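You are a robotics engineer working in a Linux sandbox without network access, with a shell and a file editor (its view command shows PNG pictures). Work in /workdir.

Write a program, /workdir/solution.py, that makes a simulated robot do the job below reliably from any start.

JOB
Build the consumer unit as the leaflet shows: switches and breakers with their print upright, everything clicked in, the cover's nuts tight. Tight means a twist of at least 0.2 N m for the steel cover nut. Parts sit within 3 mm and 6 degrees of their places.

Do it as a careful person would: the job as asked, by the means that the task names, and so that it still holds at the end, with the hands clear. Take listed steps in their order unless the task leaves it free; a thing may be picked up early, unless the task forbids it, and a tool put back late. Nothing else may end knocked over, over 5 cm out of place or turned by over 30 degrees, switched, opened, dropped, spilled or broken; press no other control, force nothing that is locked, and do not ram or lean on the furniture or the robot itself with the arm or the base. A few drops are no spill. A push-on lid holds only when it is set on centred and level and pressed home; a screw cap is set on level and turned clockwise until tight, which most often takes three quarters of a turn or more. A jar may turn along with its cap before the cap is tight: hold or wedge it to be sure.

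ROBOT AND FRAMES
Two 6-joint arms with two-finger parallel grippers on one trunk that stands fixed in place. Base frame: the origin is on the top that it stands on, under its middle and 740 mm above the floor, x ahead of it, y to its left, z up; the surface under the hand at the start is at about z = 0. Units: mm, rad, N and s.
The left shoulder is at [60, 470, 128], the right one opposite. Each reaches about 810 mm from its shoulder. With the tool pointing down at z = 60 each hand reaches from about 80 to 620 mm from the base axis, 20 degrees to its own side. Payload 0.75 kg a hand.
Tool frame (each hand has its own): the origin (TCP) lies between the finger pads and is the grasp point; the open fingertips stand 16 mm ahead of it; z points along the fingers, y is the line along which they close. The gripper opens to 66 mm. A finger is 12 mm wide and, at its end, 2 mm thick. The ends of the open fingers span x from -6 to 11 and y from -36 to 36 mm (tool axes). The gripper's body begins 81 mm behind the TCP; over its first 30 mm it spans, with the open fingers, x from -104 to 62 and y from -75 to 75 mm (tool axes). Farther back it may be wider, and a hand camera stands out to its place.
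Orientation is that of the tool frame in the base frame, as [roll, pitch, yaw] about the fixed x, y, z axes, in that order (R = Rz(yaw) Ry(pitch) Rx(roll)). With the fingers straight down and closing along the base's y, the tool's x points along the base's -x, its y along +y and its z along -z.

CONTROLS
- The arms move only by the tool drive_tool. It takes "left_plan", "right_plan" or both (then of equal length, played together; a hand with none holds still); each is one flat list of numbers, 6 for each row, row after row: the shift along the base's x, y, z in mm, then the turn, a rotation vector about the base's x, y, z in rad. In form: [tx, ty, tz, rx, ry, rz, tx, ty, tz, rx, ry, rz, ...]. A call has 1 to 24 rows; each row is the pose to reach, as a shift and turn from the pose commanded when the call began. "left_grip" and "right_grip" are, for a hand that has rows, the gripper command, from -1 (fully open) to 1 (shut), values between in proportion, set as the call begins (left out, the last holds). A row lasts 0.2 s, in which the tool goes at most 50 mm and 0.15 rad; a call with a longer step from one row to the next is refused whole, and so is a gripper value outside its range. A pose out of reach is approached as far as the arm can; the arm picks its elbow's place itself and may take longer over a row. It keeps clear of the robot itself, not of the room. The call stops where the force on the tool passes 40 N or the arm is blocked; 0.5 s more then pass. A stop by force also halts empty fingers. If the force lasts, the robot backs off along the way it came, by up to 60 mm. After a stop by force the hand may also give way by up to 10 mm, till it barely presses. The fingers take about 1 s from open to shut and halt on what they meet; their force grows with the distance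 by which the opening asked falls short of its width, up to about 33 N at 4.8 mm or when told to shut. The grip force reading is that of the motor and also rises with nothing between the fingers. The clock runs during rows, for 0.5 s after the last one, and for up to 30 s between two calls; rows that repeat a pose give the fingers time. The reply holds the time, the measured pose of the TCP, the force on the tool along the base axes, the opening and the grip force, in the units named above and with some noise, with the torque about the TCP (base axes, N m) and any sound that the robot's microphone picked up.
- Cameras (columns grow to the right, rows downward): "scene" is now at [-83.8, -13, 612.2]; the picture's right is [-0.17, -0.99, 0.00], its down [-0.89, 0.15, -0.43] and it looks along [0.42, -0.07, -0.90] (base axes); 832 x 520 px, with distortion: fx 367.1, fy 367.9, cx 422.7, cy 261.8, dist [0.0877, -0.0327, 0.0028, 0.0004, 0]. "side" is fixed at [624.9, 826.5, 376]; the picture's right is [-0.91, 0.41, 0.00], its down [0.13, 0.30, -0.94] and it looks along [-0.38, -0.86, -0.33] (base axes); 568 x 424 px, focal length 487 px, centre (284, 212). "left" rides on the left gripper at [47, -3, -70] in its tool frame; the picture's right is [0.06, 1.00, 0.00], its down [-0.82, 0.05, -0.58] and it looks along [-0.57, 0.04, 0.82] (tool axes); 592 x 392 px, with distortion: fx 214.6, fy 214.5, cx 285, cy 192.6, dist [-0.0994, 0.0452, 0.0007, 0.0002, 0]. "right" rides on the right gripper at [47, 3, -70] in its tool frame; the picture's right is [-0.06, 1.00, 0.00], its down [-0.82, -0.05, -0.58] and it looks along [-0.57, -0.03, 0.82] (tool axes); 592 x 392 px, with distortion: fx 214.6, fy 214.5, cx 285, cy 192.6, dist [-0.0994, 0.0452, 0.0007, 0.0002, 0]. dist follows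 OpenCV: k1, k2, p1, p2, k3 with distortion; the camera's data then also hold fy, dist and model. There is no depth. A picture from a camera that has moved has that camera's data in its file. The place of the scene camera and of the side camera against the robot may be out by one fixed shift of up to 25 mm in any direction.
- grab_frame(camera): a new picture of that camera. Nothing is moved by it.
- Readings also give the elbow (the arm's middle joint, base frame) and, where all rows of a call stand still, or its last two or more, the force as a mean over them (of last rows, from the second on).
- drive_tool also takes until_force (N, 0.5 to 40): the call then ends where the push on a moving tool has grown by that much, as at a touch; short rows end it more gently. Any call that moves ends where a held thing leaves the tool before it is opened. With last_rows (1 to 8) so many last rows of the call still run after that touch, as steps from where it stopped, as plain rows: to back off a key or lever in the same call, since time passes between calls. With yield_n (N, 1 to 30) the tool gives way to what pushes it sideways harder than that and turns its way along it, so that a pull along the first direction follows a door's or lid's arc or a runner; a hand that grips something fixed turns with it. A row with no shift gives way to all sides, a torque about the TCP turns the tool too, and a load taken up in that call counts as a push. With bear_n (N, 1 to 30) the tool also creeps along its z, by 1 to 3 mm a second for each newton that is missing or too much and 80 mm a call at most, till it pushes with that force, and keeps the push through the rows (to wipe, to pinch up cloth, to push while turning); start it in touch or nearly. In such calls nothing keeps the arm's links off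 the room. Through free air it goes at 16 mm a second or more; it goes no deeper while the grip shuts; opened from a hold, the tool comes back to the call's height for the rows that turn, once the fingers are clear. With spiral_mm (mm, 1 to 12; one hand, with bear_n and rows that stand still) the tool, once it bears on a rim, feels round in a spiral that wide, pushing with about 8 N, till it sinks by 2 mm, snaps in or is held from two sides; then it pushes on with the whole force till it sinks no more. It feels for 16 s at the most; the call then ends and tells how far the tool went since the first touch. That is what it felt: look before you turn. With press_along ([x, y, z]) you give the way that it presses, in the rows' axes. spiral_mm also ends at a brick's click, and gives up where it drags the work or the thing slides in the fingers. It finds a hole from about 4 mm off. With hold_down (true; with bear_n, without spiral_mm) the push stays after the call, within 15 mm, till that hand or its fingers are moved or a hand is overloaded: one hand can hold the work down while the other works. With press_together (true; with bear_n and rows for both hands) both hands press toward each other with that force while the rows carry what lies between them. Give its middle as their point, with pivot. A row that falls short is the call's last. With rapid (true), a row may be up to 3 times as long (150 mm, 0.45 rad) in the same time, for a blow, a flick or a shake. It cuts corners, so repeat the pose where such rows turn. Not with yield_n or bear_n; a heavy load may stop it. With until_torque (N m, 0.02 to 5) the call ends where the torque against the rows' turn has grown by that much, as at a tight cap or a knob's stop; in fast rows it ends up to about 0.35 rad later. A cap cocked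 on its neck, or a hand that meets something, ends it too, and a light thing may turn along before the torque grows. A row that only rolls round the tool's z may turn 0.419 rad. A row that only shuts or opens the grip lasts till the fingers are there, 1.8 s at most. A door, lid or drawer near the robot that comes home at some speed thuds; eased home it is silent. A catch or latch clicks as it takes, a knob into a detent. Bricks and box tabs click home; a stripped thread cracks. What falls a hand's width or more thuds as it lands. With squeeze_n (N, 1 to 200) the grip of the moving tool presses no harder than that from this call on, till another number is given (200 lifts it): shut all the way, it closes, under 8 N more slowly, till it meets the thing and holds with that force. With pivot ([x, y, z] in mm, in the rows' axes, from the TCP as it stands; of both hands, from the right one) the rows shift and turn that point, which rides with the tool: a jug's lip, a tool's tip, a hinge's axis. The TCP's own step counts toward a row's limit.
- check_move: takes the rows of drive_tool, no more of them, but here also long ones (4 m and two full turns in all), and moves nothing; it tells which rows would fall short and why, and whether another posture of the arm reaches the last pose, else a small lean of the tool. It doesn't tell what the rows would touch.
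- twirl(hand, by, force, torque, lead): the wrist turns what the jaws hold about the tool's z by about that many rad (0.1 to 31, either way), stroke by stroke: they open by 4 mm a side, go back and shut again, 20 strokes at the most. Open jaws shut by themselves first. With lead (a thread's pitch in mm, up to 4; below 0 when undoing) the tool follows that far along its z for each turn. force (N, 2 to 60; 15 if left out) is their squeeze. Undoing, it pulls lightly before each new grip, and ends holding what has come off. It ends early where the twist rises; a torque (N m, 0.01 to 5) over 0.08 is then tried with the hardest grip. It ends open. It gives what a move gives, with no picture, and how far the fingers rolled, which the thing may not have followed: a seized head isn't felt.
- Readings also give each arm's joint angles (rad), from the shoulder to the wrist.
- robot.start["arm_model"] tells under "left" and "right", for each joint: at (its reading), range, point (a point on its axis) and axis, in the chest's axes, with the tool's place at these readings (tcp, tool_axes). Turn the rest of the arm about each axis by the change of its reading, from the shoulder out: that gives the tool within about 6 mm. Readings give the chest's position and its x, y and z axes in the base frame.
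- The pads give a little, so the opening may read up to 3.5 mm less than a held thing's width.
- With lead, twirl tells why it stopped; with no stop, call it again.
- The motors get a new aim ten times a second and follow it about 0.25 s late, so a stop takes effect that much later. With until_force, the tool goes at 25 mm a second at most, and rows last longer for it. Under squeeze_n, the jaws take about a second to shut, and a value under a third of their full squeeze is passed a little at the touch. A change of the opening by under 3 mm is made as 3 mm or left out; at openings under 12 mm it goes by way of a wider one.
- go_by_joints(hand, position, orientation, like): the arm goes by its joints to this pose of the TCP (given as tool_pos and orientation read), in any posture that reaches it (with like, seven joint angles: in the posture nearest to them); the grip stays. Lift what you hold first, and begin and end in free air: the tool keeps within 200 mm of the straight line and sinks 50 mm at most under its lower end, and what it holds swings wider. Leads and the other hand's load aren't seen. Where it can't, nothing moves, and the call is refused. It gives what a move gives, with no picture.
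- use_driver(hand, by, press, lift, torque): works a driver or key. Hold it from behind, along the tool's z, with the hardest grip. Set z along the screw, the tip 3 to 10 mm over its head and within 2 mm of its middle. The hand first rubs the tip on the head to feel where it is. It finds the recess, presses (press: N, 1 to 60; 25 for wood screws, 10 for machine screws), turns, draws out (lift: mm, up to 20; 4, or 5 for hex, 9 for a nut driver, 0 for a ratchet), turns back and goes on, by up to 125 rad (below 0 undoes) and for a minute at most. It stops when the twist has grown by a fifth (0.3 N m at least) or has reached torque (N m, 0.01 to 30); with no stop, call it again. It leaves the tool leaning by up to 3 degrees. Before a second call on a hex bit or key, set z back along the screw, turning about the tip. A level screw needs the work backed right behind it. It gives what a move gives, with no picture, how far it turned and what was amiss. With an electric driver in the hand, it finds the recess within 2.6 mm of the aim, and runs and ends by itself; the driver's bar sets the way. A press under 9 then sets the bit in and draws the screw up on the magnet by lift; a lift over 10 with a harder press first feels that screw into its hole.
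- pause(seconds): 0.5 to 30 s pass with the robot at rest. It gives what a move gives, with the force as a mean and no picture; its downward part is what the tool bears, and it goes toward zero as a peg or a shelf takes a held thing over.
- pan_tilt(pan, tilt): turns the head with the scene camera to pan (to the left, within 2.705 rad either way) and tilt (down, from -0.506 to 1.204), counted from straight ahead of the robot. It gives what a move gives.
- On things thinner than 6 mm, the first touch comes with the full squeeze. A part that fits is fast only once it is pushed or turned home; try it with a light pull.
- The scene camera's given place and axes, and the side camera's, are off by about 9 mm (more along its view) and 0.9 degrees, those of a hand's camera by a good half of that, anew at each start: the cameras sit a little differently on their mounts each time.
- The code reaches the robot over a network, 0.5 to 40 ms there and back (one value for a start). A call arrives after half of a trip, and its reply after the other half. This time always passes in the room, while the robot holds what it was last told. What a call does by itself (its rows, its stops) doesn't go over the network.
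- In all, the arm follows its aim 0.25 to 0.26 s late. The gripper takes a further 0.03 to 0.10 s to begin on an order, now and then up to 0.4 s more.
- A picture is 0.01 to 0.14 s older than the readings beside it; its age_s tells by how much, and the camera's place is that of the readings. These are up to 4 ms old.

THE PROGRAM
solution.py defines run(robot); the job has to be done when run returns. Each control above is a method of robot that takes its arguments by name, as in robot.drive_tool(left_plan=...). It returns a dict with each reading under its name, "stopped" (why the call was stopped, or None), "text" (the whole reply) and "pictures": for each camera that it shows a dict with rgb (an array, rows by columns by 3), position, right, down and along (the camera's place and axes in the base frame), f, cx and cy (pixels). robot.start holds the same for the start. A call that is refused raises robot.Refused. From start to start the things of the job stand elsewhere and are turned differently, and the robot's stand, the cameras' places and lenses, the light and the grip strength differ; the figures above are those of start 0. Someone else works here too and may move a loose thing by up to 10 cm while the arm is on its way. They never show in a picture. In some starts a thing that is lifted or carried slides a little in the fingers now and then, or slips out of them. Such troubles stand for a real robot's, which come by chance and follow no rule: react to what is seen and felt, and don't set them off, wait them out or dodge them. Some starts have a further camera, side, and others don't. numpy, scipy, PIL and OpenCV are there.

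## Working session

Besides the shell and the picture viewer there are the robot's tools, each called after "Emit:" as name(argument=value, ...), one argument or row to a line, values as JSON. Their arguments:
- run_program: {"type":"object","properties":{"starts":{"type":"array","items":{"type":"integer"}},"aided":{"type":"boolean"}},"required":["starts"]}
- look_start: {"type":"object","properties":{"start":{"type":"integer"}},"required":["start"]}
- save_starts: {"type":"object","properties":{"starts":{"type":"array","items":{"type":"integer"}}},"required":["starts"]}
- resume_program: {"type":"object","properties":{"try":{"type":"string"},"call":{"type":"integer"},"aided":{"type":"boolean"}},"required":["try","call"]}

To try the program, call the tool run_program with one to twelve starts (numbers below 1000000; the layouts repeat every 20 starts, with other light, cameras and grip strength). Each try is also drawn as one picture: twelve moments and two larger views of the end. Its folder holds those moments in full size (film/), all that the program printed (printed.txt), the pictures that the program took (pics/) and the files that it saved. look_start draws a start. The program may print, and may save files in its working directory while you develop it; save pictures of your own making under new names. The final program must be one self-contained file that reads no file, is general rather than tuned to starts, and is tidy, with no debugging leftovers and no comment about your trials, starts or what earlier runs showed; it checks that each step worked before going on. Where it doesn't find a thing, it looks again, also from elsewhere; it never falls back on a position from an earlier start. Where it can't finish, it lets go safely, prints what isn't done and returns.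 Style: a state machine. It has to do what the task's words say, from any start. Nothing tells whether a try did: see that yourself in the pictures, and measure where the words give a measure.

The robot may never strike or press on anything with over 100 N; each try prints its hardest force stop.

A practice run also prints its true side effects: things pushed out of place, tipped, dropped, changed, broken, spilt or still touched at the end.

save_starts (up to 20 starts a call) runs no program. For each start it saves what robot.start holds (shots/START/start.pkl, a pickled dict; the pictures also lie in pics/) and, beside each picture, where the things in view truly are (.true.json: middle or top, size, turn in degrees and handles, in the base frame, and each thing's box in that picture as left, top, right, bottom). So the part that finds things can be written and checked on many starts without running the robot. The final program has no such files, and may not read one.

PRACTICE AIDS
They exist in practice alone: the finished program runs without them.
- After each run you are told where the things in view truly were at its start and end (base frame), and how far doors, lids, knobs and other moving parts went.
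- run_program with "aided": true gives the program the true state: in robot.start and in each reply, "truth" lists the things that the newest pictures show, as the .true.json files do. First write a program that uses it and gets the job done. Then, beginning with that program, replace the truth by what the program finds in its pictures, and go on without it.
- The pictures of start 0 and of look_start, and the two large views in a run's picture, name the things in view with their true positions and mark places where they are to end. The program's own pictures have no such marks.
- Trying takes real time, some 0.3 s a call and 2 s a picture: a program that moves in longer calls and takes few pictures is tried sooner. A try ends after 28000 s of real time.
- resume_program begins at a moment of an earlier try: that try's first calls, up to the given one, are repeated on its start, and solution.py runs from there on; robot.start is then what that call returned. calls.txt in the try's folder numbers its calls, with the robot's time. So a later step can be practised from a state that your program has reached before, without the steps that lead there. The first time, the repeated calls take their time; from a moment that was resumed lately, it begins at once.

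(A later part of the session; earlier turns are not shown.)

```bash
cd /workdir; cat src/c2_parts.py src/c3_kinds.py | cut -c1-170; cat runs/021_start34/out.txt | cut -c1-200 | head -120
```

```text
# ---------------------------------------------------------------- the parts, z up from their undersides

MAT_TOP = 9.0
FLOOR = 4.3
BAR_SEATS = {'orange': (15.7, -41.9, 62), 'green': (54.9, 55.9, 40), 'blue': (-54.9, 55.9, 40)}
HOLES = ((-108, -52), (108, -52))
STUDS = ((-122, 0), (122, 0))


def bench_solids():
    """The mat with its label, and the leaflet that leans on its stand."""
    c, s = math.cos(radians(60)), math.sin(radians(60))
    sheet = [(122 + a * c + b * s, 3 + a * s - b * c) for a in (0, 300) for b in (0, 3)]
    return [box((-428, 428), (-204, 324), (-0.2, 0), 'mat'), box((-428, 428), (-204, 324), (-MAT_TOP, -0.2), 'wood'),
            box((255, 408), (271, 306), (0, 0.2), 'white'), slab((-210, 210), sheet, 'white')]


def base_solids():
    solids = [box((-140, 140), (-80, 80), (0, FLOOR), 'white'),
              box((-107.4, 107.4), (-16.75, 16.75), (FLOOR, 23.5), 'white'),
              box((-107.4, 107.4), (-16.75, 16.75), (23.5, 23.9), 'rail')]
    stop = ((99.6, 23.9), (107, 23.9), (107, 40), (102.6, 40), (99.6, 36.8))
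    wall = ((0, FLOOR), (4, FLOOR), (4, 11.6), (1.8, 11.6), (0, 9.2))
    for s, stud, hole in zip(SIDES, STUDS, HOLES):
        solids += [box((-140, 140), (s * 80, s * 76.8), (0, 15.3), 'white'),
                   box((s * 140, s * 136.8), (-80, 80), (0, 15.3), 'white'),
                   (np.array([(s * x, y, z) for x, z in stop for y in (-15, 15)]), 'grey'),
                   lathe(*stud, [(7.1, FLOOR), (7.1, 63.5)], 'white'),
                   lathe(*stud, [(2.95, 63.5), (2.95, 83.3), (1.8, 85)], 'steel', 12),
                   lathe(*hole, [(10.6, FLOOR), (10.6, FLOOR + 0.3)], 'black', 16),
                   *ring(*hole, [(10.4, FLOOR), (14.3, FLOOR), (14.3, 10.4), (10.4, 10.4)], 'white')]
    for colour, (x, y, half) in BAR_SEATS.items():
        solids.append(box((x - half, x + half), (y - 4.9, y + 4.9), (FLOOR, FLOOR + 0.3), colour))
        for s in SIDES:
            solids.append((np.array([(x + s * (half + 0.5 + a), y + b * 10.6, z) for a, z in wall for b in SIDES]), 'white'))
            solids += [slab((x + s * (half + 0.5), x + s * (half - 10.2)), [(y + b * (6.6 + a), z) for a, z in wall],
                            'white') for b in SIDES]
    return solids


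def module_solids(colour, poles):
    """A breaker or switch with its print toward +y; with no colour, the blanking module."""
    half, body = 9 * poles - 0.35, 'white' if colour else 'grey'
    foot = ((18, 5.7), (41, 5.7), (18, 2.3), (19.8, 0), (41, 0))
    solids = [box((-half, half), (-41, 41), (5.7, 44), body),
              box((0.4 - half, half - 0.4), (-22.4, 22.4), (44, 66.2), body),
              *(slab((-half, half), [(s * y, z) for y, z in foot], body) for s in SIDES)]
    if colour:
        solids += [box((0.5 - half, half - 0.5), (-20.8, 4.2), (66.2, 66.4), colour),
                   box((3.3 - half, half - 3.3), (-14.6, -7.1), (66.2, 74.1), colour)]
        for s, x in itertools.product(SIDES, 18 * np.arange(poles) - 9 * (poles - 1)):
            solids += [lathe(x, s * 32.1, [(4.1, 44), (4.1, 44.3)], 'steel', 10),
                       box((x - 3.7, x + 3.7), (s * 41, s * 41.2), (21.8, 30.7), 'black')]
    return solids


def bar_solids(colour):
    return [box((-40, 40), (-6, 6), (0, 15), colour), box((-36.3, 36.3), (-4.2, 4.2), (15, 24), 'brass'),
            *(lathe(9.2 * (i - 3.5), 0, [(2.5, 24), (2.5, 25.3)], 'steel', 8) for i in range(8))]


def busbar_solids():
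    return [box((-62, 62), (-6, 6), (0, 13), 'orange'),
            *(box((x - 2.7, x + 2.7), (-3.6, 3.6), (13, 14), 'copper') for x in range(-54, 55, 18))]


def grommet_solids():
    return [lathe(0, 0, [(9.1, 0), (10.1, 1), (10.1, 6)], 'black'), lathe(0, 0, [(14, 6), (14, 17)], 'black', 24),
            lathe(0, 0, [(10.3, 17), (10.3, 17.9), (7.1, 21)], 'black')]


def nut_solids():
    return [lathe(0, 0, [(13.1, 0), (13.1, 11)], 'steel', 24), lathe(0, 0, [(3.4, -0.1), (3.4, 11.1)], 'black', 10)]


def cover_solids():
    handle = ((30, 3, 54), (27, 6, 54), (30, 3, 65), (27, 6, 65), (27, 3, 68), (27, 3, 51))
    solids = []
    for s, stud in zip(SIDES, STUDS):
        solids += [box((-140, 140), (s * 23.8, s * 80), (49, 51), 'white'),
                   box((s * 100.3, s * 140), (-23.8, 23.8), (49, 51), 'white'),
                   box((-140, 140), (s * 77, s * 80), (0, 49), 'white'),
                   box((s * 137, s * 140), (-77, 77), (0, 49), 'white'),
                   (np.array([(a * x, s * 52 + b * y, z) for a in SIDES for b in SIDES for x, y, z in handle]), 'grey'),
                   lathe(*stud, [(3.75, 51), (3.75, 51.1)], 'black', 12)]
    return solids


X, Y, Z = np.eye(3)
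Grip = collections.namedtuple('Grip', 'tool width seating')


def grips(point, closing, outward, leans, width, seats=False, rise=0, sink=0, tip=TIP):
    """Grips with the fingertips at a point, the hand leaning about the line that it closes along.

    A leaning hand holds the part farther out by up to rise, and reaches past the point by up to sink.
    """
    found = []
    for lean, flip in itertools.product(leans, SIDES):
        z, y = -rot(closing * radians(lean)) @ outward, flip * closing
        R = np.column_stack([np.cross(y, z), y, z])
        at = point + (outward * rise + z * sink) * abs(math.sin(radians(lean)))
        found.append(Grip(pose(R, at - R @ tip), width, (lean / 30) ** 2 if seats and abs(lean) <= 45 else np.inf))
    return found


def module_grips(poles):
    """Across the nose, which seats it; across its height and across its width, to move it."""
    found = grips((0, 0, 50.5), Y, Z, range(-90, 91, 15), 44.8, True, 7)
    for x, y in itertools.product(SIDES, SIDES):
        found += grips((0, 33 * y, 22), Z, x * X, (-30, 0, 30), 44)
    for lean in range(0, 360, 45):
        outward = rot_x(radians(lean)) @ Z
        found += grips(np.array([0, 0, 28]) + 11 * outward, X, outward, [0], 18 * poles - 0.7)
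    return found


def bar_grips(height, hold):
    """Across the middle, which seats it; across one end, to hand it over."""
    return grips((0, 0, hold), Y, Z, range(-45, 46, 15), 12, True, 1.5) \
        + grips((29, 0, 7), Y, Z, range(30, 181, 30), 12) + grips((-29, 0, 7), Y, Z, range(-180, -29, 30), 12) \
        + [grip for s in SIDES
           for grip in grips((28 * s, 0, height / 2), Z, X * s, (-90, -75, -60, -45, 45, 60, 75, 90), height)]


# How a part goes in: the heights over its seat at which it meets what guides it and at which it is surely
# inside that, how well it has to be lined up, how far along the rail it is aimed off, and whether it clicks.
Entry = collections.namedtuple('Entry', 'meets inside tolerance aside clicks', defaults=[0, True])


class Kind:
    """What the parts of one sort share: their shape, how they lie, and how they are held.

    ups and rare_ups are the directions that point up as they lie. Half turns about the axes in halves leave
    them the same, and about those in flips nearly so, which is best told by looking at their tops.
    """

    def __init__(self, name, shape, ups, rare_ups=(), halves=(), flips=(), round_=False, grips=(), entry=None):
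        self.name, self.shape, self.round, self.entry = name, shape, round_, entry
        self.grips = [grip for grip in grips if self.clears(grip)]
        self.halves = [np.eye(3)] + [rot(axis * pi) for axis in halves]
        self.same = np.array([self.turned(R) for half in self.halves
                              for R in turns(np.arange(24 if round_ else 1) * pi / 12, 2) @ half])
        self.flips = [self.turned(rot(axis * pi)) for axis in flips]
        self.blocks = blocks_of(shape.solids)
        self.beads = thinned(shape.edge[shape.sharp], 2 + shape.radius / 12)
        stances = []
        for i, up in enumerate([*ups, *rare_ups]):
            rest = rot_between(up, UP) if up[2] >= 0 else rot_x(pi)
            period = next(n for n in (1, 15, 30) if self.turn_between(rot_z(n * pi / 15) @ rest, rest) < 0.01)
            stances += [(rot_z(n * pi / 15) @ rest, i >= len(ups)) for n in range(period)]
        self.stances, self.rare = map(np.array, zip(*stances))
        self.heights = self.stances[:, 2] @ shape.middle - (self.stances[:, 2] @ shape.hull.T).min(1)

    def clears(self, grip):
        """Whether the fingers, a little open, are clear of the part."""
        beads = hand_beads(round(grip.width + 4))
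        return (self.shape.distance(apply(grip.tool, beads[:, :3])) - beads[:, 3]).min() > 0

    def turned(self, R):
        return pose(R, self.shape.middle - R @ self.shape.middle)

    def turn_between(self, A, B):
        """The least turn that makes two orientations look the same."""
        if self.round:
            return min(math.acos(np.clip(A[:, 2] @ B @ half[:, 2], -1, 1)) for half in self.halves)
        return min(math.acos(np.clip((np.sum(A * (B @ half)) - 1) / 2, -1, 1)) for half in self.halves)

    def resting(self, R, middle, ground):
        """The pose with this orientation that has its middle over a point and touches the ground."""
        return pose(R, (*(middle[:2] - (R @ self.shape.middle)[:2]), ground - (self.shape.hull @ R[2]).min()))


def unit_of(solids):
    """The base with whatever has been built into it."""
    return Kind('base', Shape(solids, lines=[((x, -16, 23.9), (x, 16, 23.9)) for x in range(-81, 82, 18)]), [Z])


def module(name, colour, poles):
    lying = [X, -X]
    return Kind(name, Shape(module_solids(colour, poles), 1.0), [Z] + lying * (poles - 1), lying * (2 - poles) + [Y, -Y],
                flips=[Z], grips=module_grips(poles), entry=Entry(5, 4, sizes((1.2, 1.2, 2), 1.3), -0.5))


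def terminal_bar(name, colour):
    return Kind(name, Shape(bar_solids(colour), 0.8), [Z, Y], [-Z], [Z], grips=bar_grips(25, 9),
                entry=Entry(7.3, 6, sizes((0.9, 0.9, 2), (2.5, 1.3, 1.1))))


BENCH, BASE = Kind('bench', Shape(bench_solids(), 3.0), [Z]), unit_of(base_solids())
COVER = Kind('cover', Shape(cover_solids(), 1.5), [Z], halves=[Z], grips=grips((0, -52, 56), Y, Z, range(-45, 46, 15), 12, True, 4),
             entry=Entry(23, 10, sizes((0.7, 0.7, 2), (1, 0.7, 0.35)), clicks=False))
GROMMET = Kind('grommet', Shape(grommet_solids(), 0.6), [Z, X], [-Z, unit(X + Z)], flips=[X], round_=True,
               grips=grips((0, 0, 11), Y, Z, range(0, 181, 10), 28, True, 1.5, 2.5),
               entry=Entry(6, 4.5, sizes((0.8, 0.8, 2), (2, 2, 180))))
NUT = Kind('nut', Shape(nut_solids(), 0.6), [Z], [X], [X], round_=True,
           grips=grips((0, 0, 5.5), Y, Z, [0], 26.2, True, tip=TIP * Z)
           + grips((0, 0, 5.5), Y, Z, range(15, 91, 15), 26.2, False, 1.5, 2),
           entry=Entry(18.7, 14, sizes((0.7, 0.7, 2), (1.5, 1.5, 180)), clicks=False))
BUSBAR = Kind('busbar', Shape(busbar_solids(), 0.8), [Z], [Y, -Z], [Z], [X], grips=bar_grips(14, 6),
              entry=Entry(7.3, 6, sizes((0.8, 0.8, 2), (2.5, 1, 0.7)), clicks=False))
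EARTH_BAR, NEUTRAL_BAR = terminal_bar('earth bar', 'green'), terminal_bar('neutral bar', 'blue')
MAIN_SWITCH, TRIP_SWITCH = module('main switch', 'red', 2), module('trip switch', 'black', 2)
YELLOW, BLUE, GREEN = (module(f'{colour} breaker', colour, 1) for colour in ('yellow', 'blue', 'green'))
BLANK = Kind('blanking module', Shape(module_solids(None, 1), 1.0), [Z, X], [Y, -Z], [Z], grips=module_grips(1),
             entry=Entry(21, 4, sizes((0.9, 1.2, 2), 1.1), 1.0))
BARS = (BUSBAR, EARTH_BAR, NEUTRAL_BAR)
MODULES = (MAIN_SWITCH, TRIP_SWITCH, YELLOW, BLUE, GREEN, BLANK)
# Kinds that are searched for together, and those that differ by the colour of their levers alone.
FAMILIES = ((COVER,), MODULES, (BUSBAR,), (EARTH_BAR,), (NEUTRAL_BAR,), (GROMMET, NUT))
TWINS = {kind: twins for twins in (MODULES[:2], MODULES[2:5]) for kind in twins}

# The leaflet's steps: a kind of part, and its seat in the base.
STEPS = [(kind, pose(None, seat)) for kind, seat in (
    *((GROMMET, (*hole, FLOOR + 0.1)) for hole in HOLES),
    *((kind, (*seat[:2], FLOOR)) for kind, seat in zip(BARS, BAR_SEATS.values())),
    *((kind, (x, 0, 19)) for kind, x in ((MAIN_SWITCH, -81), (TRIP_SWITCH, -45), (YELLOW, -18), (YELLOW, 0), (BLUE, 18),
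                                         (BLUE, 36), (GREEN, 54), (GREEN, 72), (BLANK, 90))),
    (COVER, (0, 0, 15.3)),
    *((NUT, (*stud, 66.3)) for stud in STUDS))]
== prepare  #0 t0 
   adopt #4 bench m0.87 c0.80 n599 [451.0  -5.8 135.9] 
   adopt #4 base m0.94 c0.96 n471 [390.5  -4.8  51.5] err[-12.5  10.2  -0.5] tilt 0/0
   adopt #4 cover m0.98 c0.98 n425 [ 439.5 -378.7   43.2] err[-17.5   9.3   0.2] tilt 0/0
   adopt #4 trip switch m0.95 c0.97 n79 [503.6 326.1  26.7] err[ -0.4 -84.9  -0.3] tilt 90/90
   adopt #4 green breaker m0.99 c0.92 n83 [469.4 239.4  46.1] err[-9.6  9.4  0.1] tilt 0/0
   adopt #4 yellow breaker m0.97 c0.91 n90 [345.5 286.4  46.0] err[-8.5 11.4  0.0] tilt 0/0
   adopt #4 yellow breaker m0.99 c0.91 n88 [343.8 186.8  46.0] err[-10.2  11.8   0.0] tilt 0/0
   adopt #4 blue breaker m1.00 c0.92 n88 [344.8 237.0  46.0] err[-9.2 12.0  0.0] tilt 0/0
   adopt #4 green breaker m0.98 c0.90 n84 [346.9 337.6  46.0] err[-7.1 12.6  0.0] tilt 0/0
   adopt #4 blanking module m0.93 c0.94 n60 [ 202.9 -196.3   18.5] err[-15.1  11.7   0.5] tilt 87/90
   adopt #4 blue breaker m0.98 c0.93 n85 [348.2 388.2  46.0] err[-5.8 13.2  0.0] tilt 0/0
   adopt #4 main switch m0.95 c0.96 n63 [500.7 422.9  26.2] err[-11.3 105.9  -0.8] tilt 90/90
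   adopt #4 busbar m0.96 c0.90 n70 [ 177.2 -108.7   13.8] err[-13.8  13.3  -1.2] tilt 13/13
   adopt #4 earth bar m0.95 c0.90 n82 [204.6 166.1  15.4] err[-9.4 14.1  0.4] tilt 104/90
   adopt #4 neutral bar m0.98 c0.72 n84 [177.3  46.6  13.9] err[-12.7  14.6   1.9] tilt 113/108
   adopt #4 nut m0.91 c0.89 n30 [194.2 349.1  18.1] 
   adopt #4 nut m1.00 c0.84 n23 [277.0 115.5  14.5] 
   adopt #4 nut m0.98 c0.80 n22 [ 286.5 -220.9   14.6] 
   adopt #4 grommet m0.76 c0.64 n12 [402.3 454.7  14.1] err[-5.7 10.7  3.1] tilt 90/0
   cpu 6.4
== choose  #4 t5 
== calibrate  #4 t5 
   fingers m0.93 [-3.0 -2.2 -2.3|0.4 -0.3 0.0]
   track #6 base m0.91 c0.97 n393 [9.7 21.6 -1.2|2.3 1.8 0.9] err[-6.2 -9.4 -0.4] tilt 0/0
== choose  #6 t15 
== calibrate  #6 t15 
   fingers m0.96 [-4.6 -1.4 -5.1|-0.3 0.0 0.5]
   track #9 base m0.93 c0.96 n462 [-12.1 2.5 2.8|-1.1 1.0 1.3] err[ 1.3 -4.5 -0.4] tilt 0/0
== choose  #9 t22 
== inspect  #9 t22 cover
   adopt #11 cover m1.00 c1.00 n407 [ 455.7 -392.4   42.6] err[-1.3 -4.4 -0.4] tilt 0/0
== plan  #11 t25 cover
   -> pick right grip z [ 0.0  0.0 -1.0] w 12 tilt 0 at [ 507.1 -384.3   80.6] tight 30.0 q [ 11.0  23.0  87.0   0.0  70.0 -85.0]
== pick  #11 t25 cover
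   track #13 cover m0.92 c0.99 n461 [0.6 0.7 0.3|0.3 0.0 -0.0] err[-1.3 -4.1 -0.4] tilt 0/0
   track #16 cover m0.93 c0.99 n419 [0.2 0.1 0.1|-0.0 -0.0 -0.0] err[-1.3 -4.0 -0.4] tilt 0/0
   align [-1.3 -0.4 -0.8|0.3 -0.0 -0.2] -> [-1.3 -0.4 -0.8|0.3 -0.0 -0.2] 0 nudges
   track #18 cover m0.91 c1.00 n378 [0.1 0.2 0.1|0.1 0.0 -0.0] err[-1.5 -3.9 -0.3] tilt 0/0
   align [-1.1 -0.7 -1.9|0.1 0.1 0.0] -> [-0.2 -0.5 -0.1|0.3 0.3 0.1] 3 nudges
   shut 11.5
   track #24 cover m0.90 c0.99 n321 [-0.1 0.3 0.3|0.3 0.0 0.0] err[-0.5 -4.6  0.2] tilt 1/1
== plan  #24 t41 cover
   -> seat right grip z [-0.0 -0.0 -1.0] w 12 tilt 0 at [352.5 -22.4  96.4] tight 30.0 q [ 57.0  39.0  56.0   0.0  85.0 147.0]
== seat  #24 t41 cover
   track #27 cover m0.86 c1.00 n301 [0.3 -0.5 -0.7|-0.4 -0.3 0.2] err[ 2.0 -4.2  0.5] tilt 1/1
   track #27 base m0.90 c0.94 n255 [-0.4 0.2 -0.1|0.1 0.1 0.0] err[ 1.2 -4.4 -0.4] tilt 0/0
== insert  #28 t52 cover
   track #29 cover m0.88 c1.00 n288 [-0.0 -0.2 -0.2|-0.2 0.1 -0.0] err[ 1.6 -4.1  0.5] tilt 1/1
   track #29 base m0.93 c0.94 n215 [-0.2 0.5 0.2|-0.5 0.1 0.0] err[ 2.0 -4.0 -0.4] tilt 0/0
   align [2.3 -1.9 -9.1|-0.4 -1.1 -0.1] -> [1.4 -1.2 -2.9|0.3 -0.4 -0.1] 6 nudges
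   track #36 cover m0.91 c1.00 n297 [-0.0 -0.1 0.0|-0.0 0.1 -0.1] err[ 1.6 -4.3  0.6] tilt 0/0
   track #36 base m0.91 c0.96 n213 [-0.1 -0.0 -0.1|-0.0 0.0 0.0] err[ 2.0 -4.0 -0.4] tilt 0/0
   align [1.5 -1.3 -2.8|0.3 -0.4 -0.2] -> [-0.4 -0.4 -0.5|0.5 0.1 -0.1] 3 nudges
   lower [-1.3 0.3 3.3|0.1 0.2 0.2] read [5.7 9.2 7.3]
   track #44 cover m0.88 c1.00 n293 [1.0 -0.0 -0.0|-0.0 -0.8 -0.2] err[ 1.2 -3.4  0.2] tilt 1/0
   track #44 base m0.95 c0.95 n204 [-0.1 -0.2 0.0|-0.2 -0.1 -0.1] err[ 2.2 -3.8 -0.4] tilt 0/0
   is_in True [-0.1 0.4 0.7|0.3 -0.5 0.1] TRUE in base [ 0.0  1.0 16.0] tilt 0 yaw 90.0 base [403.0, -15.0, 52.0] -90.0
== press  #44 t68 cover
   bear 20 read [-0.7 -2.4 14.9] |15| moved [-0.5 -0.5 -0.2] 
   bear 2 read [-3.8 -7.2 -0.6] |8| moved [0.1 0.0 0.1] 
== release  #46 t70 cover
== check  #48 t74 cover
   track #49 base m0.91 c0.95 n129 [0.1 0.6 -0.1|-0.1 0.0 0.0] err[ 2.9 -3.9 -0.4] tilt 0/0
   track #49 cover m0.98 c1.00 n486 [-0.1 -0.1 1.3|0.5 -0.2 0.0] err[ 2.5 -3.7  0.7] tilt 1/0
   BUILT cover [-0.1 -0.1 1.3|0.5 -0.2 0.0] TRUE in base [ 0.0  0.0 16.0] tilt 0 yaw 90.0 base [403.0, -15.0, 52.0] -90.0
== survey  #49 t74 
   track #50 grommet m0.73 c0.64 n12 [0.2 0.4 -0.1|0.9 -0.1 0.0] err[-1.5 -3.5  3.1] tilt 90/0
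== choose  #50 t74 
== inspect  #50 t74 nut
   adopt #54 grommet m0.90 c0.93 n58 [201.6 331.3  18.2] err[ 0.6 -2.7 -1.8] tilt 3/0
== plan  #54 t87 grommet
   -> seat right grip z [-0.0 -0.0 -1.0] w 12 tilt 0 at [352.5 -22.4  96.4] tight 30.0 q [ 57.0  39.0  56.0   0.0  85.0 147.0]
== choose  #54 t87 
== inspect  #54 t87 nut
   NOT FOUND again #56 nut 20 [287.9  99.0  14.5] 
   adopt #56 nut m0.78 c0.83 n43 [286.0  93.1  14.6] 
   track #56 base m0.92 c0.98 n137 [2.4 -2.3 3.6|1.2 -0.2 -0.5] err[ 1.7 -3.4 -0.3] tilt 0/0
   track #56 yellow b m0.91 c0.94 n245 [0.0 -0.4 -0.1|0.0 0.6 0.1] err[-1.7 -2.9 -0.1] tilt 0/0
== plan  #56 t93 nut
   -> pick left grip z [ 0.0  0.0 -1.0] w 26.2 tilt 0 at [284.7  95.2  30.6] tight 5.5 q [-59.0  24.0  95.0  -0.0  61.0 -53.0]
== pick  #56 t93 nut
   track #58 nut m0.98 c0.94 n52 [0.5 1.4 -2.9|0.2 -1.2 3.4] 
   LOST  #61 nut m0.78 c0.92 n68 [0.0 0.0 0.0|0.0 0.0 0.0] 
Setback: the nut is not where it was
== recover  #61 t101 nut
== survey  #62 t104 
   track #63 base m0.96 c0.94 n180 [0.2 -0.4 0.2|0.0 0.0 -0.1] err[ 0.1 -2.4 -0.1] tilt 0/0
== choose  #63 t104 
== inspect  #63 t104 nut
   adopt #66 nut m0.98 c0.96 n52 [283.9  98.1  14.4] 
   track #66 base m0.96 c1.00 n151 [0.9 -0.0 2.1|-0.2 -0.1 0.1] err[-0.7 -2.0  0.1] tilt 0/0
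   track #66 earth ba m0.93 c0.97 n110 [-0.2 2.8 -0.2|2.9 -0.8 -0.4] err[-3.6 -2.9  1.8] tilt 107/90
== plan  #66 t108 nut
   -> pick left grip z [ 0.0  0.0 -1.0] w 26.2 tilt 1 at [283.6  98.0  30.2] tight 5.1 q [-59.0  23.0  97.0   1.0  60.0 -72.0]
== pick  #66 t108 nut
   track #68 nut m0.99 c0.95 n50 [1.0 -0.4 -0.3|0.0 0.3 -0.0] 
   LOST  #71 nut m0.78 c0.91 n63 [0.0 0.0 0.0|0.0 0.0 0.0] 
Setback: the nut is not where it was
== recover  #71 t114 nut
== survey  #72 t117 
   track #74 base m0.97 c0.96 n231 [-0.1 -0.3 0.2|0.0 0.0 0.0] err[-0.3 -2.5  0.0] tilt 0/0
   track #74 grommet m0.75 c0.63 n12 [0.2 0.2 -0.0|0.3 -0.1 0.0] err[-6.4 -2.3  3.1] tilt 90/0
== choose  #74 t121 
== inspect  #74 t121 nut
   adopt #77 nut m0.98 c0.93 n51 [ 301.4 -228.7   14.4] 
   track #77 blanking m0.95 c0.98 n157 [5.0 1.4 -3.5|0.2 -2.9 -0.6] err[-1.2 -4.2  0.5] tilt 89/90
== plan  #77 t125 nut
   -> pick right grip z [ 0.0  0.0 -1.0] w 26.2 tilt 1 at [ 300.9 -232.1   30.2] tight 5.1 q [ 45.0   8.0 120.0   0.0  51.0  -8.0]
== pick  #77 t125 nut
   track #79 nut m0.99 c0.95 n54 [-1.8 -0.8 0.3|-0.5 -0.4 1.8] 
   LOST  #82 nut m0.75 c0.92 n69 [0.0 0.0 0.0|0.0 0.0 0.0] 
Setback: the nut is not where it was
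== recover  #82 t131 nut
== survey  #83 t135 
   track #85 base m0.98 c0.96 n232 [-0.1 -0.2 0.1|0.0 0.0 0.0] err[-1.5 -2.1  0.1] tilt 0/0
   track #85 grommet m0.74 c0.62 n12 [0.2 0.1 -0.1|-0.0 -0.1 0.0] err[-4.3 -2.2  3.1] tilt 90/0
== choose  #85 t137 
== inspect  #85 t137 nut
   adopt #88 nut m0.96 c0.95 n55 [ 301.6 -234.2   14.4] 
```

```bash
cd /workdir; ls runs/021_start34/pics | head -50 | tr '\n' ' '; echo; cat dev/replay.py; cat dev/mont.py; cat dev/hooks.py
```

```text
000_left.json 000_left.png 000_right.json 000_right.png 000_scene.json 000_scene.png 000_side.json 000_side.png 005_scene.json 005_scene.png 008_left.json 008_left.png 012_right.json 012_right.png 014_right.json 014_right.png 017_right.json 017_right.png 020_right.json 020_right.png 022_right.json 022_right.png 030_right.json 030_right.png 034_right.json 034_right.png 037_right.json 037_right.png 045_right.json 045_right.png 054_right.json 054_right.png 060_right.json 060_right.png 061_scene.json 061_scene.png 067_left.json 067_left.png 070_left.json 070_left.png 072_left.json 072_left.png 076_left.json 076_left.png 079_scene.json 079_scene.png 082_left.json 082_left.png 084_left.json 084_left.png 
"""offline replay of a dev run: ns=replay(run, upto=call) runs the present src on the recorded replies"""
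import os,sys,pickle,re,glob,traceback
os.environ['OMP_NUM_THREADS']=os.environ['OPENBLAS_NUM_THREADS']='1'
sys.path.insert(0,'/workdir/dev')
import mk,devrun,cv2,numpy as np
class Done(BaseException): pass
class Tape:
    class Refused(Exception): pass
    def __init__(s,run,upto,loose):
        s.run=run; s.R=mk.replies(run); s.i=0; s.n=0; s.upto=upto; s.start=s.R[0][2]; s.loose=loose
        s.files=sorted((f for f in glob.glob(f'/workdir/runs/{run}/pics/*.png') if '/000_' not in f),key=lambda f:int(os.path.basename(f).split('_')[0]))
    def __getattr__(s,name):
        def call(**a):
            if s.i+1>=len(s.R) or s.n>=s.upto: raise Done()
            n,b,r=s.R[s.i+1]
            if s.loose and name!='grab_frame':
                if n=='grab_frame': return dict(s.last,text='')
            while s.loose and name=='grab_frame' and n!=name:
                s.i+=1; s.n+='refused' not in r
                if 'refused' not in r:
                    s.last=r
                    for arm in s.arms(): arm.read(r)
                if s.i+1>=len(s.R): raise Done()
                n,b,r=s.R[s.i+1]
            if n!=name or a.get('camera')!=b.get('camera'): print('DIVERGED at',s.n+1,name,a.get('camera'),'vs',n,b.get('camera')); raise Done()
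            s.i+=1
            if 'refused' in r: raise s.Refused(r['refused'])
            s.n+=1; s.last=r if 't' in r else getattr(s,'last',None)
            s.lastfile=s.files[0] if s.files else None
            r=dict(r,pictures={c:dict(p,rgb=cv2.imread(s.files.pop(0))[...,::-1].copy()) for c,p in r['pictures'].items()})
            return r
        return call
def replay(run,upto=10**6,old=False,keep=60,quiet=0,script=None,pre=None,loose=True):
    d=f'/workdir/runs/{run}'; ns={'START':int(re.search(r'start(\d+)',run).group(1))}; os.chdir('/workdir/tmp')
    if old: exec(compile(open(d+'/src.py').read(),d+'/src.py','exec'),ns)
    else: mk.load_src(ns)
    tape=Tape(run,upto,loose); ns['ROBOT']=rec=devrun.Rec(tape,None)
    class Count:
        def __get__(s,o,t): return tape.n
        def __set__(s,o,v): pass
    rec.__class__=type('R',(devrun.Rec,),{'n':Count()})
    if pre: pre(ns)
    exec(open(d+'/dev_hooks.py' if old else '/workdir/dev/hooks.py').read(),ns); ns['KEEP']=keep
    init=ns['Job'].__init__
    def grab(self,*a): init(self,*a); ns['JOB']=self
    ns['Job'].__init__=grab; tape.arms=lambda: ns['JOB'].rig.arms
    f=script or [f for f in glob.glob(d+'/dev_x*.py')][0]; exec(compile(open(f).read(),f,'exec'),ns)
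    import builtins
    ns['print']=lambda *a,**k: builtins.print(*a,**k) if tape.n>=quiet else None
    try: ns['experiment'](rec)
    except Done: pass
    os.chdir('/workdir'); return ns
def draw(ns,sights,size=(520,380),cols=3,pad=20,gamma=None):
    from mont import montage
    ims=[];L=[]
    for s in sights:
        pic=s.picture; f=s.fit
        a=pic.project(ns['apply'](f.pose,f.shape.hull)); lo=np.clip(a.min(0)-pad,0,(pic.width-30,pic.height-30)); hi=np.clip(a.max(0)+pad,lo+30,(pic.width,pic.height))
        sc=min(size[0]/(hi-lo)[0],size[1]/(hi-lo)[1],6)
        import copy; q=copy.copy(pic)
        if gamma: q.rgb=(np.clip(pic.rgb,0,255)/255)**gamma*255
        ims.append(mk.overlay(q,[f],sc,(*lo,*hi))[:size[1],:size[0]]); L.append('%s %s m%.2f'%(getattr(s,'n',''),s.kind.name[:6],f.match))
    montage(ims,cols=cols,labels=L,out='/workdir/tmp/a.png')
import sys; sys.path.insert(0,'/workdir/dev')
import numpy as np,cv2,pickle
def montage(ims,out='/workdir/tmp/a.png',cols=2,labels=None):
    h=max(i.shape[0] for i in ims); w=max(i.shape[1] for i in ims); rows=-(-len(ims)//cols)
    M=np.zeros((rows*h,cols*w,3),np.uint8)
    for k,i in enumerate(ims):
        i=np.ascontiguousarray(i).copy()
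        if labels: cv2.putText(i,str(labels[k]),(4,16),0,0.55,(255,255,0),2)
        M[k//cols*h:k//cols*h+i.shape[0],k%cols*w:k%cols*w+i.shape[1]]=i
    cv2.imwrite(out,M[...,::-1])
if __name__=='__main__':
    from k0 import load
    L=load(sys.argv[1]); idx=eval(sys.argv[2]); sc=float(sys.argv[3]) if len(sys.argv)>3 else 1; cols=int(sys.argv[4]) if len(sys.argv)>4 else 2
    crop=eval(sys.argv[5]) if len(sys.argv)>5 else (0,0,2000,2000)
    montage([cv2.resize(L[i]['pic']['rgb'][crop[1]:crop[3],crop[0]:crop[2]],None,fx=sc,fy=sc,interpolation=cv2.INTER_CUBIC if sc>=1 else cv2.INTER_AREA) for i in idx],cols=cols,labels=[f"{i} {L[i]['tag']}" for i in idx])
"""logging hooks, exec'd in the src namespace (ROBOT = recording robot)"""
import time as _time, pickle as _pickle
np.set_printoptions(suppress=True,precision=1,linewidth=200,floatmode='fixed')
KEY={'base':BASE,'cover':COVER,'grommet':GROMMET,'busbar':BUSBAR,'earth':EARTH_BAR,'neutral':NEUTRAL_BAR,'main':MAIN_SWITCH,'trip':TRIP_SWITCH,'yellow b':YELLOW,'blue b':BLUE,'green b':GREEN,'blanking':BLANK}
def kind_of(t): return next((k for a,k in KEY.items() if a in t['name']),None)
def fs(d): return '[%.1f %.1f %.1f|%.1f %.1f %.1f]'%(*d[:3],*np.degrees(d[3:]))
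def true_of(thing):
    c=[t for t in ROBOT.truth or [] if kind_of(t) and kind_of(t).name==thing.kind.name]
    return min(c,key=lambda t:norm(thing.middle-t['centre'])) if c else None
def vs_truth(thing):
    t=true_of(thing)
    return '' if t is None else 'err%s tilt %.0f/%.0f'%(thing.middle-t['centre'],np.degrees(np.arccos(np.clip(thing.pose[2,2],-1,1))),t['tilt'])
def wrap(cls,name):
    old=getattr(cls,name)
    def deco(f):
        @functools.wraps(old)
        def new(*a,**k): return f(old,*a,**k)
        setattr(cls,name,new)
    return deco
for _n in [n for n in vars(Job) if n in 'prepare calibrate survey choose search inspect plan pick set_down hand_over seat insert lift press tighten release check recover give_up finish make_room'.split()]:
    @wrap(Job,_n)
    def _(old,self):
        if 'ON_STATE' in globals(): ON_STATE(self,old.__name__)
        c=_time.process_time(); print('== %s  #%d t%.0f'%(old.__name__,ROBOT.n,ROBOT.t),self.part.kind.name if self.part and old.__name__ not in('choose','survey','search','calibrate') else '')
        try: return old(self)
        finally:
            if old.__name__=='plan' and self.move:
                m=self.move; print('   ->',m.action,m.arm.side,'grip z',m.grip.tool[:3,2],'w',m.grip.width,'tilt %.0f'%np.degrees(np.arccos(-m.station.tool[2,2])),'at',m.station.tool[:3,3],'tight %.1f'%m.station.empty.tightest,'q',np.degrees(joints_for(m.arm.side,m.station.tool)).round())
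            if _time.process_time()-c>3: print('   cpu %.1f'%(_time.process_time()-c))
@wrap(View,'sight')
def _(old,self,thing,*a,**k):
    s=old(self,thing,*a,**k); keep(self,s); return s
SIGHTS=[]; KEEP=1
def keep(view,s):
    s.n=ROBOT.n; SIGHTS.append(s); del SIGHTS[:-KEEP]
    if KEEP>1:
        import copy; s.picture=copy.copy(view.picture); s.picture.maps={}
@wrap(View,'track')
def _(old,self,thing,*a,**k):
    before=inverse(self.camera.pose)@thing.pose; ok=old(self,thing,*a,**k); s=SIGHTS[-1]; d=difference(inverse(self.camera.pose)@thing.pose,before); R=before[:3,:3].T
    print('   %s #%d %s m%.2f c%.2f n%.0f'%('track' if ok else 'LOST ',ROBOT.n,thing.kind.name[:8],s.fit.match,s.surface.match,s.fit.support),fs(np.r_[R@d[:3],R@d[3:]]),vs_truth(thing)); return ok
@wrap(View,'adopt')
def _(old,self,s,*a,**k):
    th=old(self,s,*a,**k); keep(self,s)
    print('   adopt #%d %s m%.2f c%.2f n%.0f'%(ROBOT.n,s.kind.name,s.fit.match,s.surface.match,s.fit.support),th.middle,vs_truth(th)); return th
@wrap(Arm,'align')
def _(old,self,frame,goal,*a,**k):
    n=ROBOT.n; R=lever(np.zeros(3),goal[:3,:3].T); d=R@difference(frame.pose,goal); r=old(self,frame,goal,*a,**k)
    print('   align',fs(d),'->',fs(R@difference(frame.pose,goal)),'%d nudges'%(ROBOT.n-n)); return r
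@wrap(Arm,'bear')
def _(old,self,*a,**k):
    p=self.tool.pose[:3,3].copy(); r=old(self,*a,**k); print('   bear %.0f'%a[-1],'read',self.force,'|%.0f|'%norm(self.force),'moved',self.tool.pose[:3,3]-p,r or ''); return r
@wrap(Arm,'jaws')
def _(old,self,w,*a,**k):
    r=old(self,w,*a,**k)
    if w==0: print('   shut',self.opening)
    return r
@wrap(Rig,'call')
def _(old,self,control,**k):
    r=old(self,control,**k); h=[l for l in r['text'].splitlines() if l.startswith('heard')]
    if r.get('stopped') or h: print('   !! #%d'%ROBOT.n,control,r.get('stopped') or '',h)
    return r
def dump_scene(scene,name='scene.pkl'):
    _pickle.dump([(t.kind.name,t.pose) for t in [scene.bench]+scene.things],open(name,'wb'))
_ff=find_fingers
def find_fingers(picture,opening,guess):
    f=_ff(picture,opening,guess); print('   fingers m%.2f'%f.match,fs(difference(f.pose,guess))); return f
@wrap(Arm,'lower')
def _(old,self,frame,goal,*a,**k):
    r=old(self,frame,goal,*a,**k); R=lever(np.zeros(3),goal[:3,:3].T); print('   lower',fs(R@difference(frame.pose,goal)),'read',self.force); return r
def in_base(thing):
    t=true_of(thing); b=[t for t in ROBOT.truth or [] if kind_of(t) is BASE]
    if not t or not b: return ''
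    W=pose(rot_z(radians(b[0]['yaw'])),(*b[0]['centre'][:2],9)); return 'TRUE in base %s tilt %s yaw %s base %s %s'%(apply(inverse(W),t['centre'])-thing.kind.shape.middle,t['tilt'],t['yaw'],b[0]['centre'],b[0]['yaw'])

@wrap(Arm,'roll')
def _(old,self,to,**k):
    r=old(self,to,**k)
    if to>-2: print('   roll %.2f -> %.2f twist %.2f'%(to,self.linkage.q[5],self.twist),'pos',self.tool.pose[:3,3],'f',self.force,'w',self.opening)
    return r
@wrap(Job,'is_in')
def _(old,self,part):
    r=old(self,part)
    if part.parent and norm(self.off_seat(part)[:3])<40: print('   is_in',r,fs(self.off_seat(part)),in_base(part))
    return r
@wrap(Scene,'build_in')
def _(old,self,part):
    print('   BUILT',part.kind.name,fs(difference(part.local,min(self.steps[0][1]@part.kind.same,key=lambda T:norm(T-part.local)))),in_base(part)); return old(self,part)
@wrap(View,'best_way_round')
def _(old,self,s,thing):
    r=old(self,s,thing)
    if r is not s: print('   flipped %s m%.2f %.0f -> %s m%.2f %.0f'%(s.kind.name,s.fit.match,s.merit,r.kind.name,r.fit.match,r.merit))
    return r
@wrap(View,'find_again')
def _(old,self,thing,radius):
    r=old(self,thing,radius)
    if not r: print('   NOT FOUND again #%d'%ROBOT.n,thing.kind.name,radius,thing.middle,vs_truth(thing))
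    return r
```

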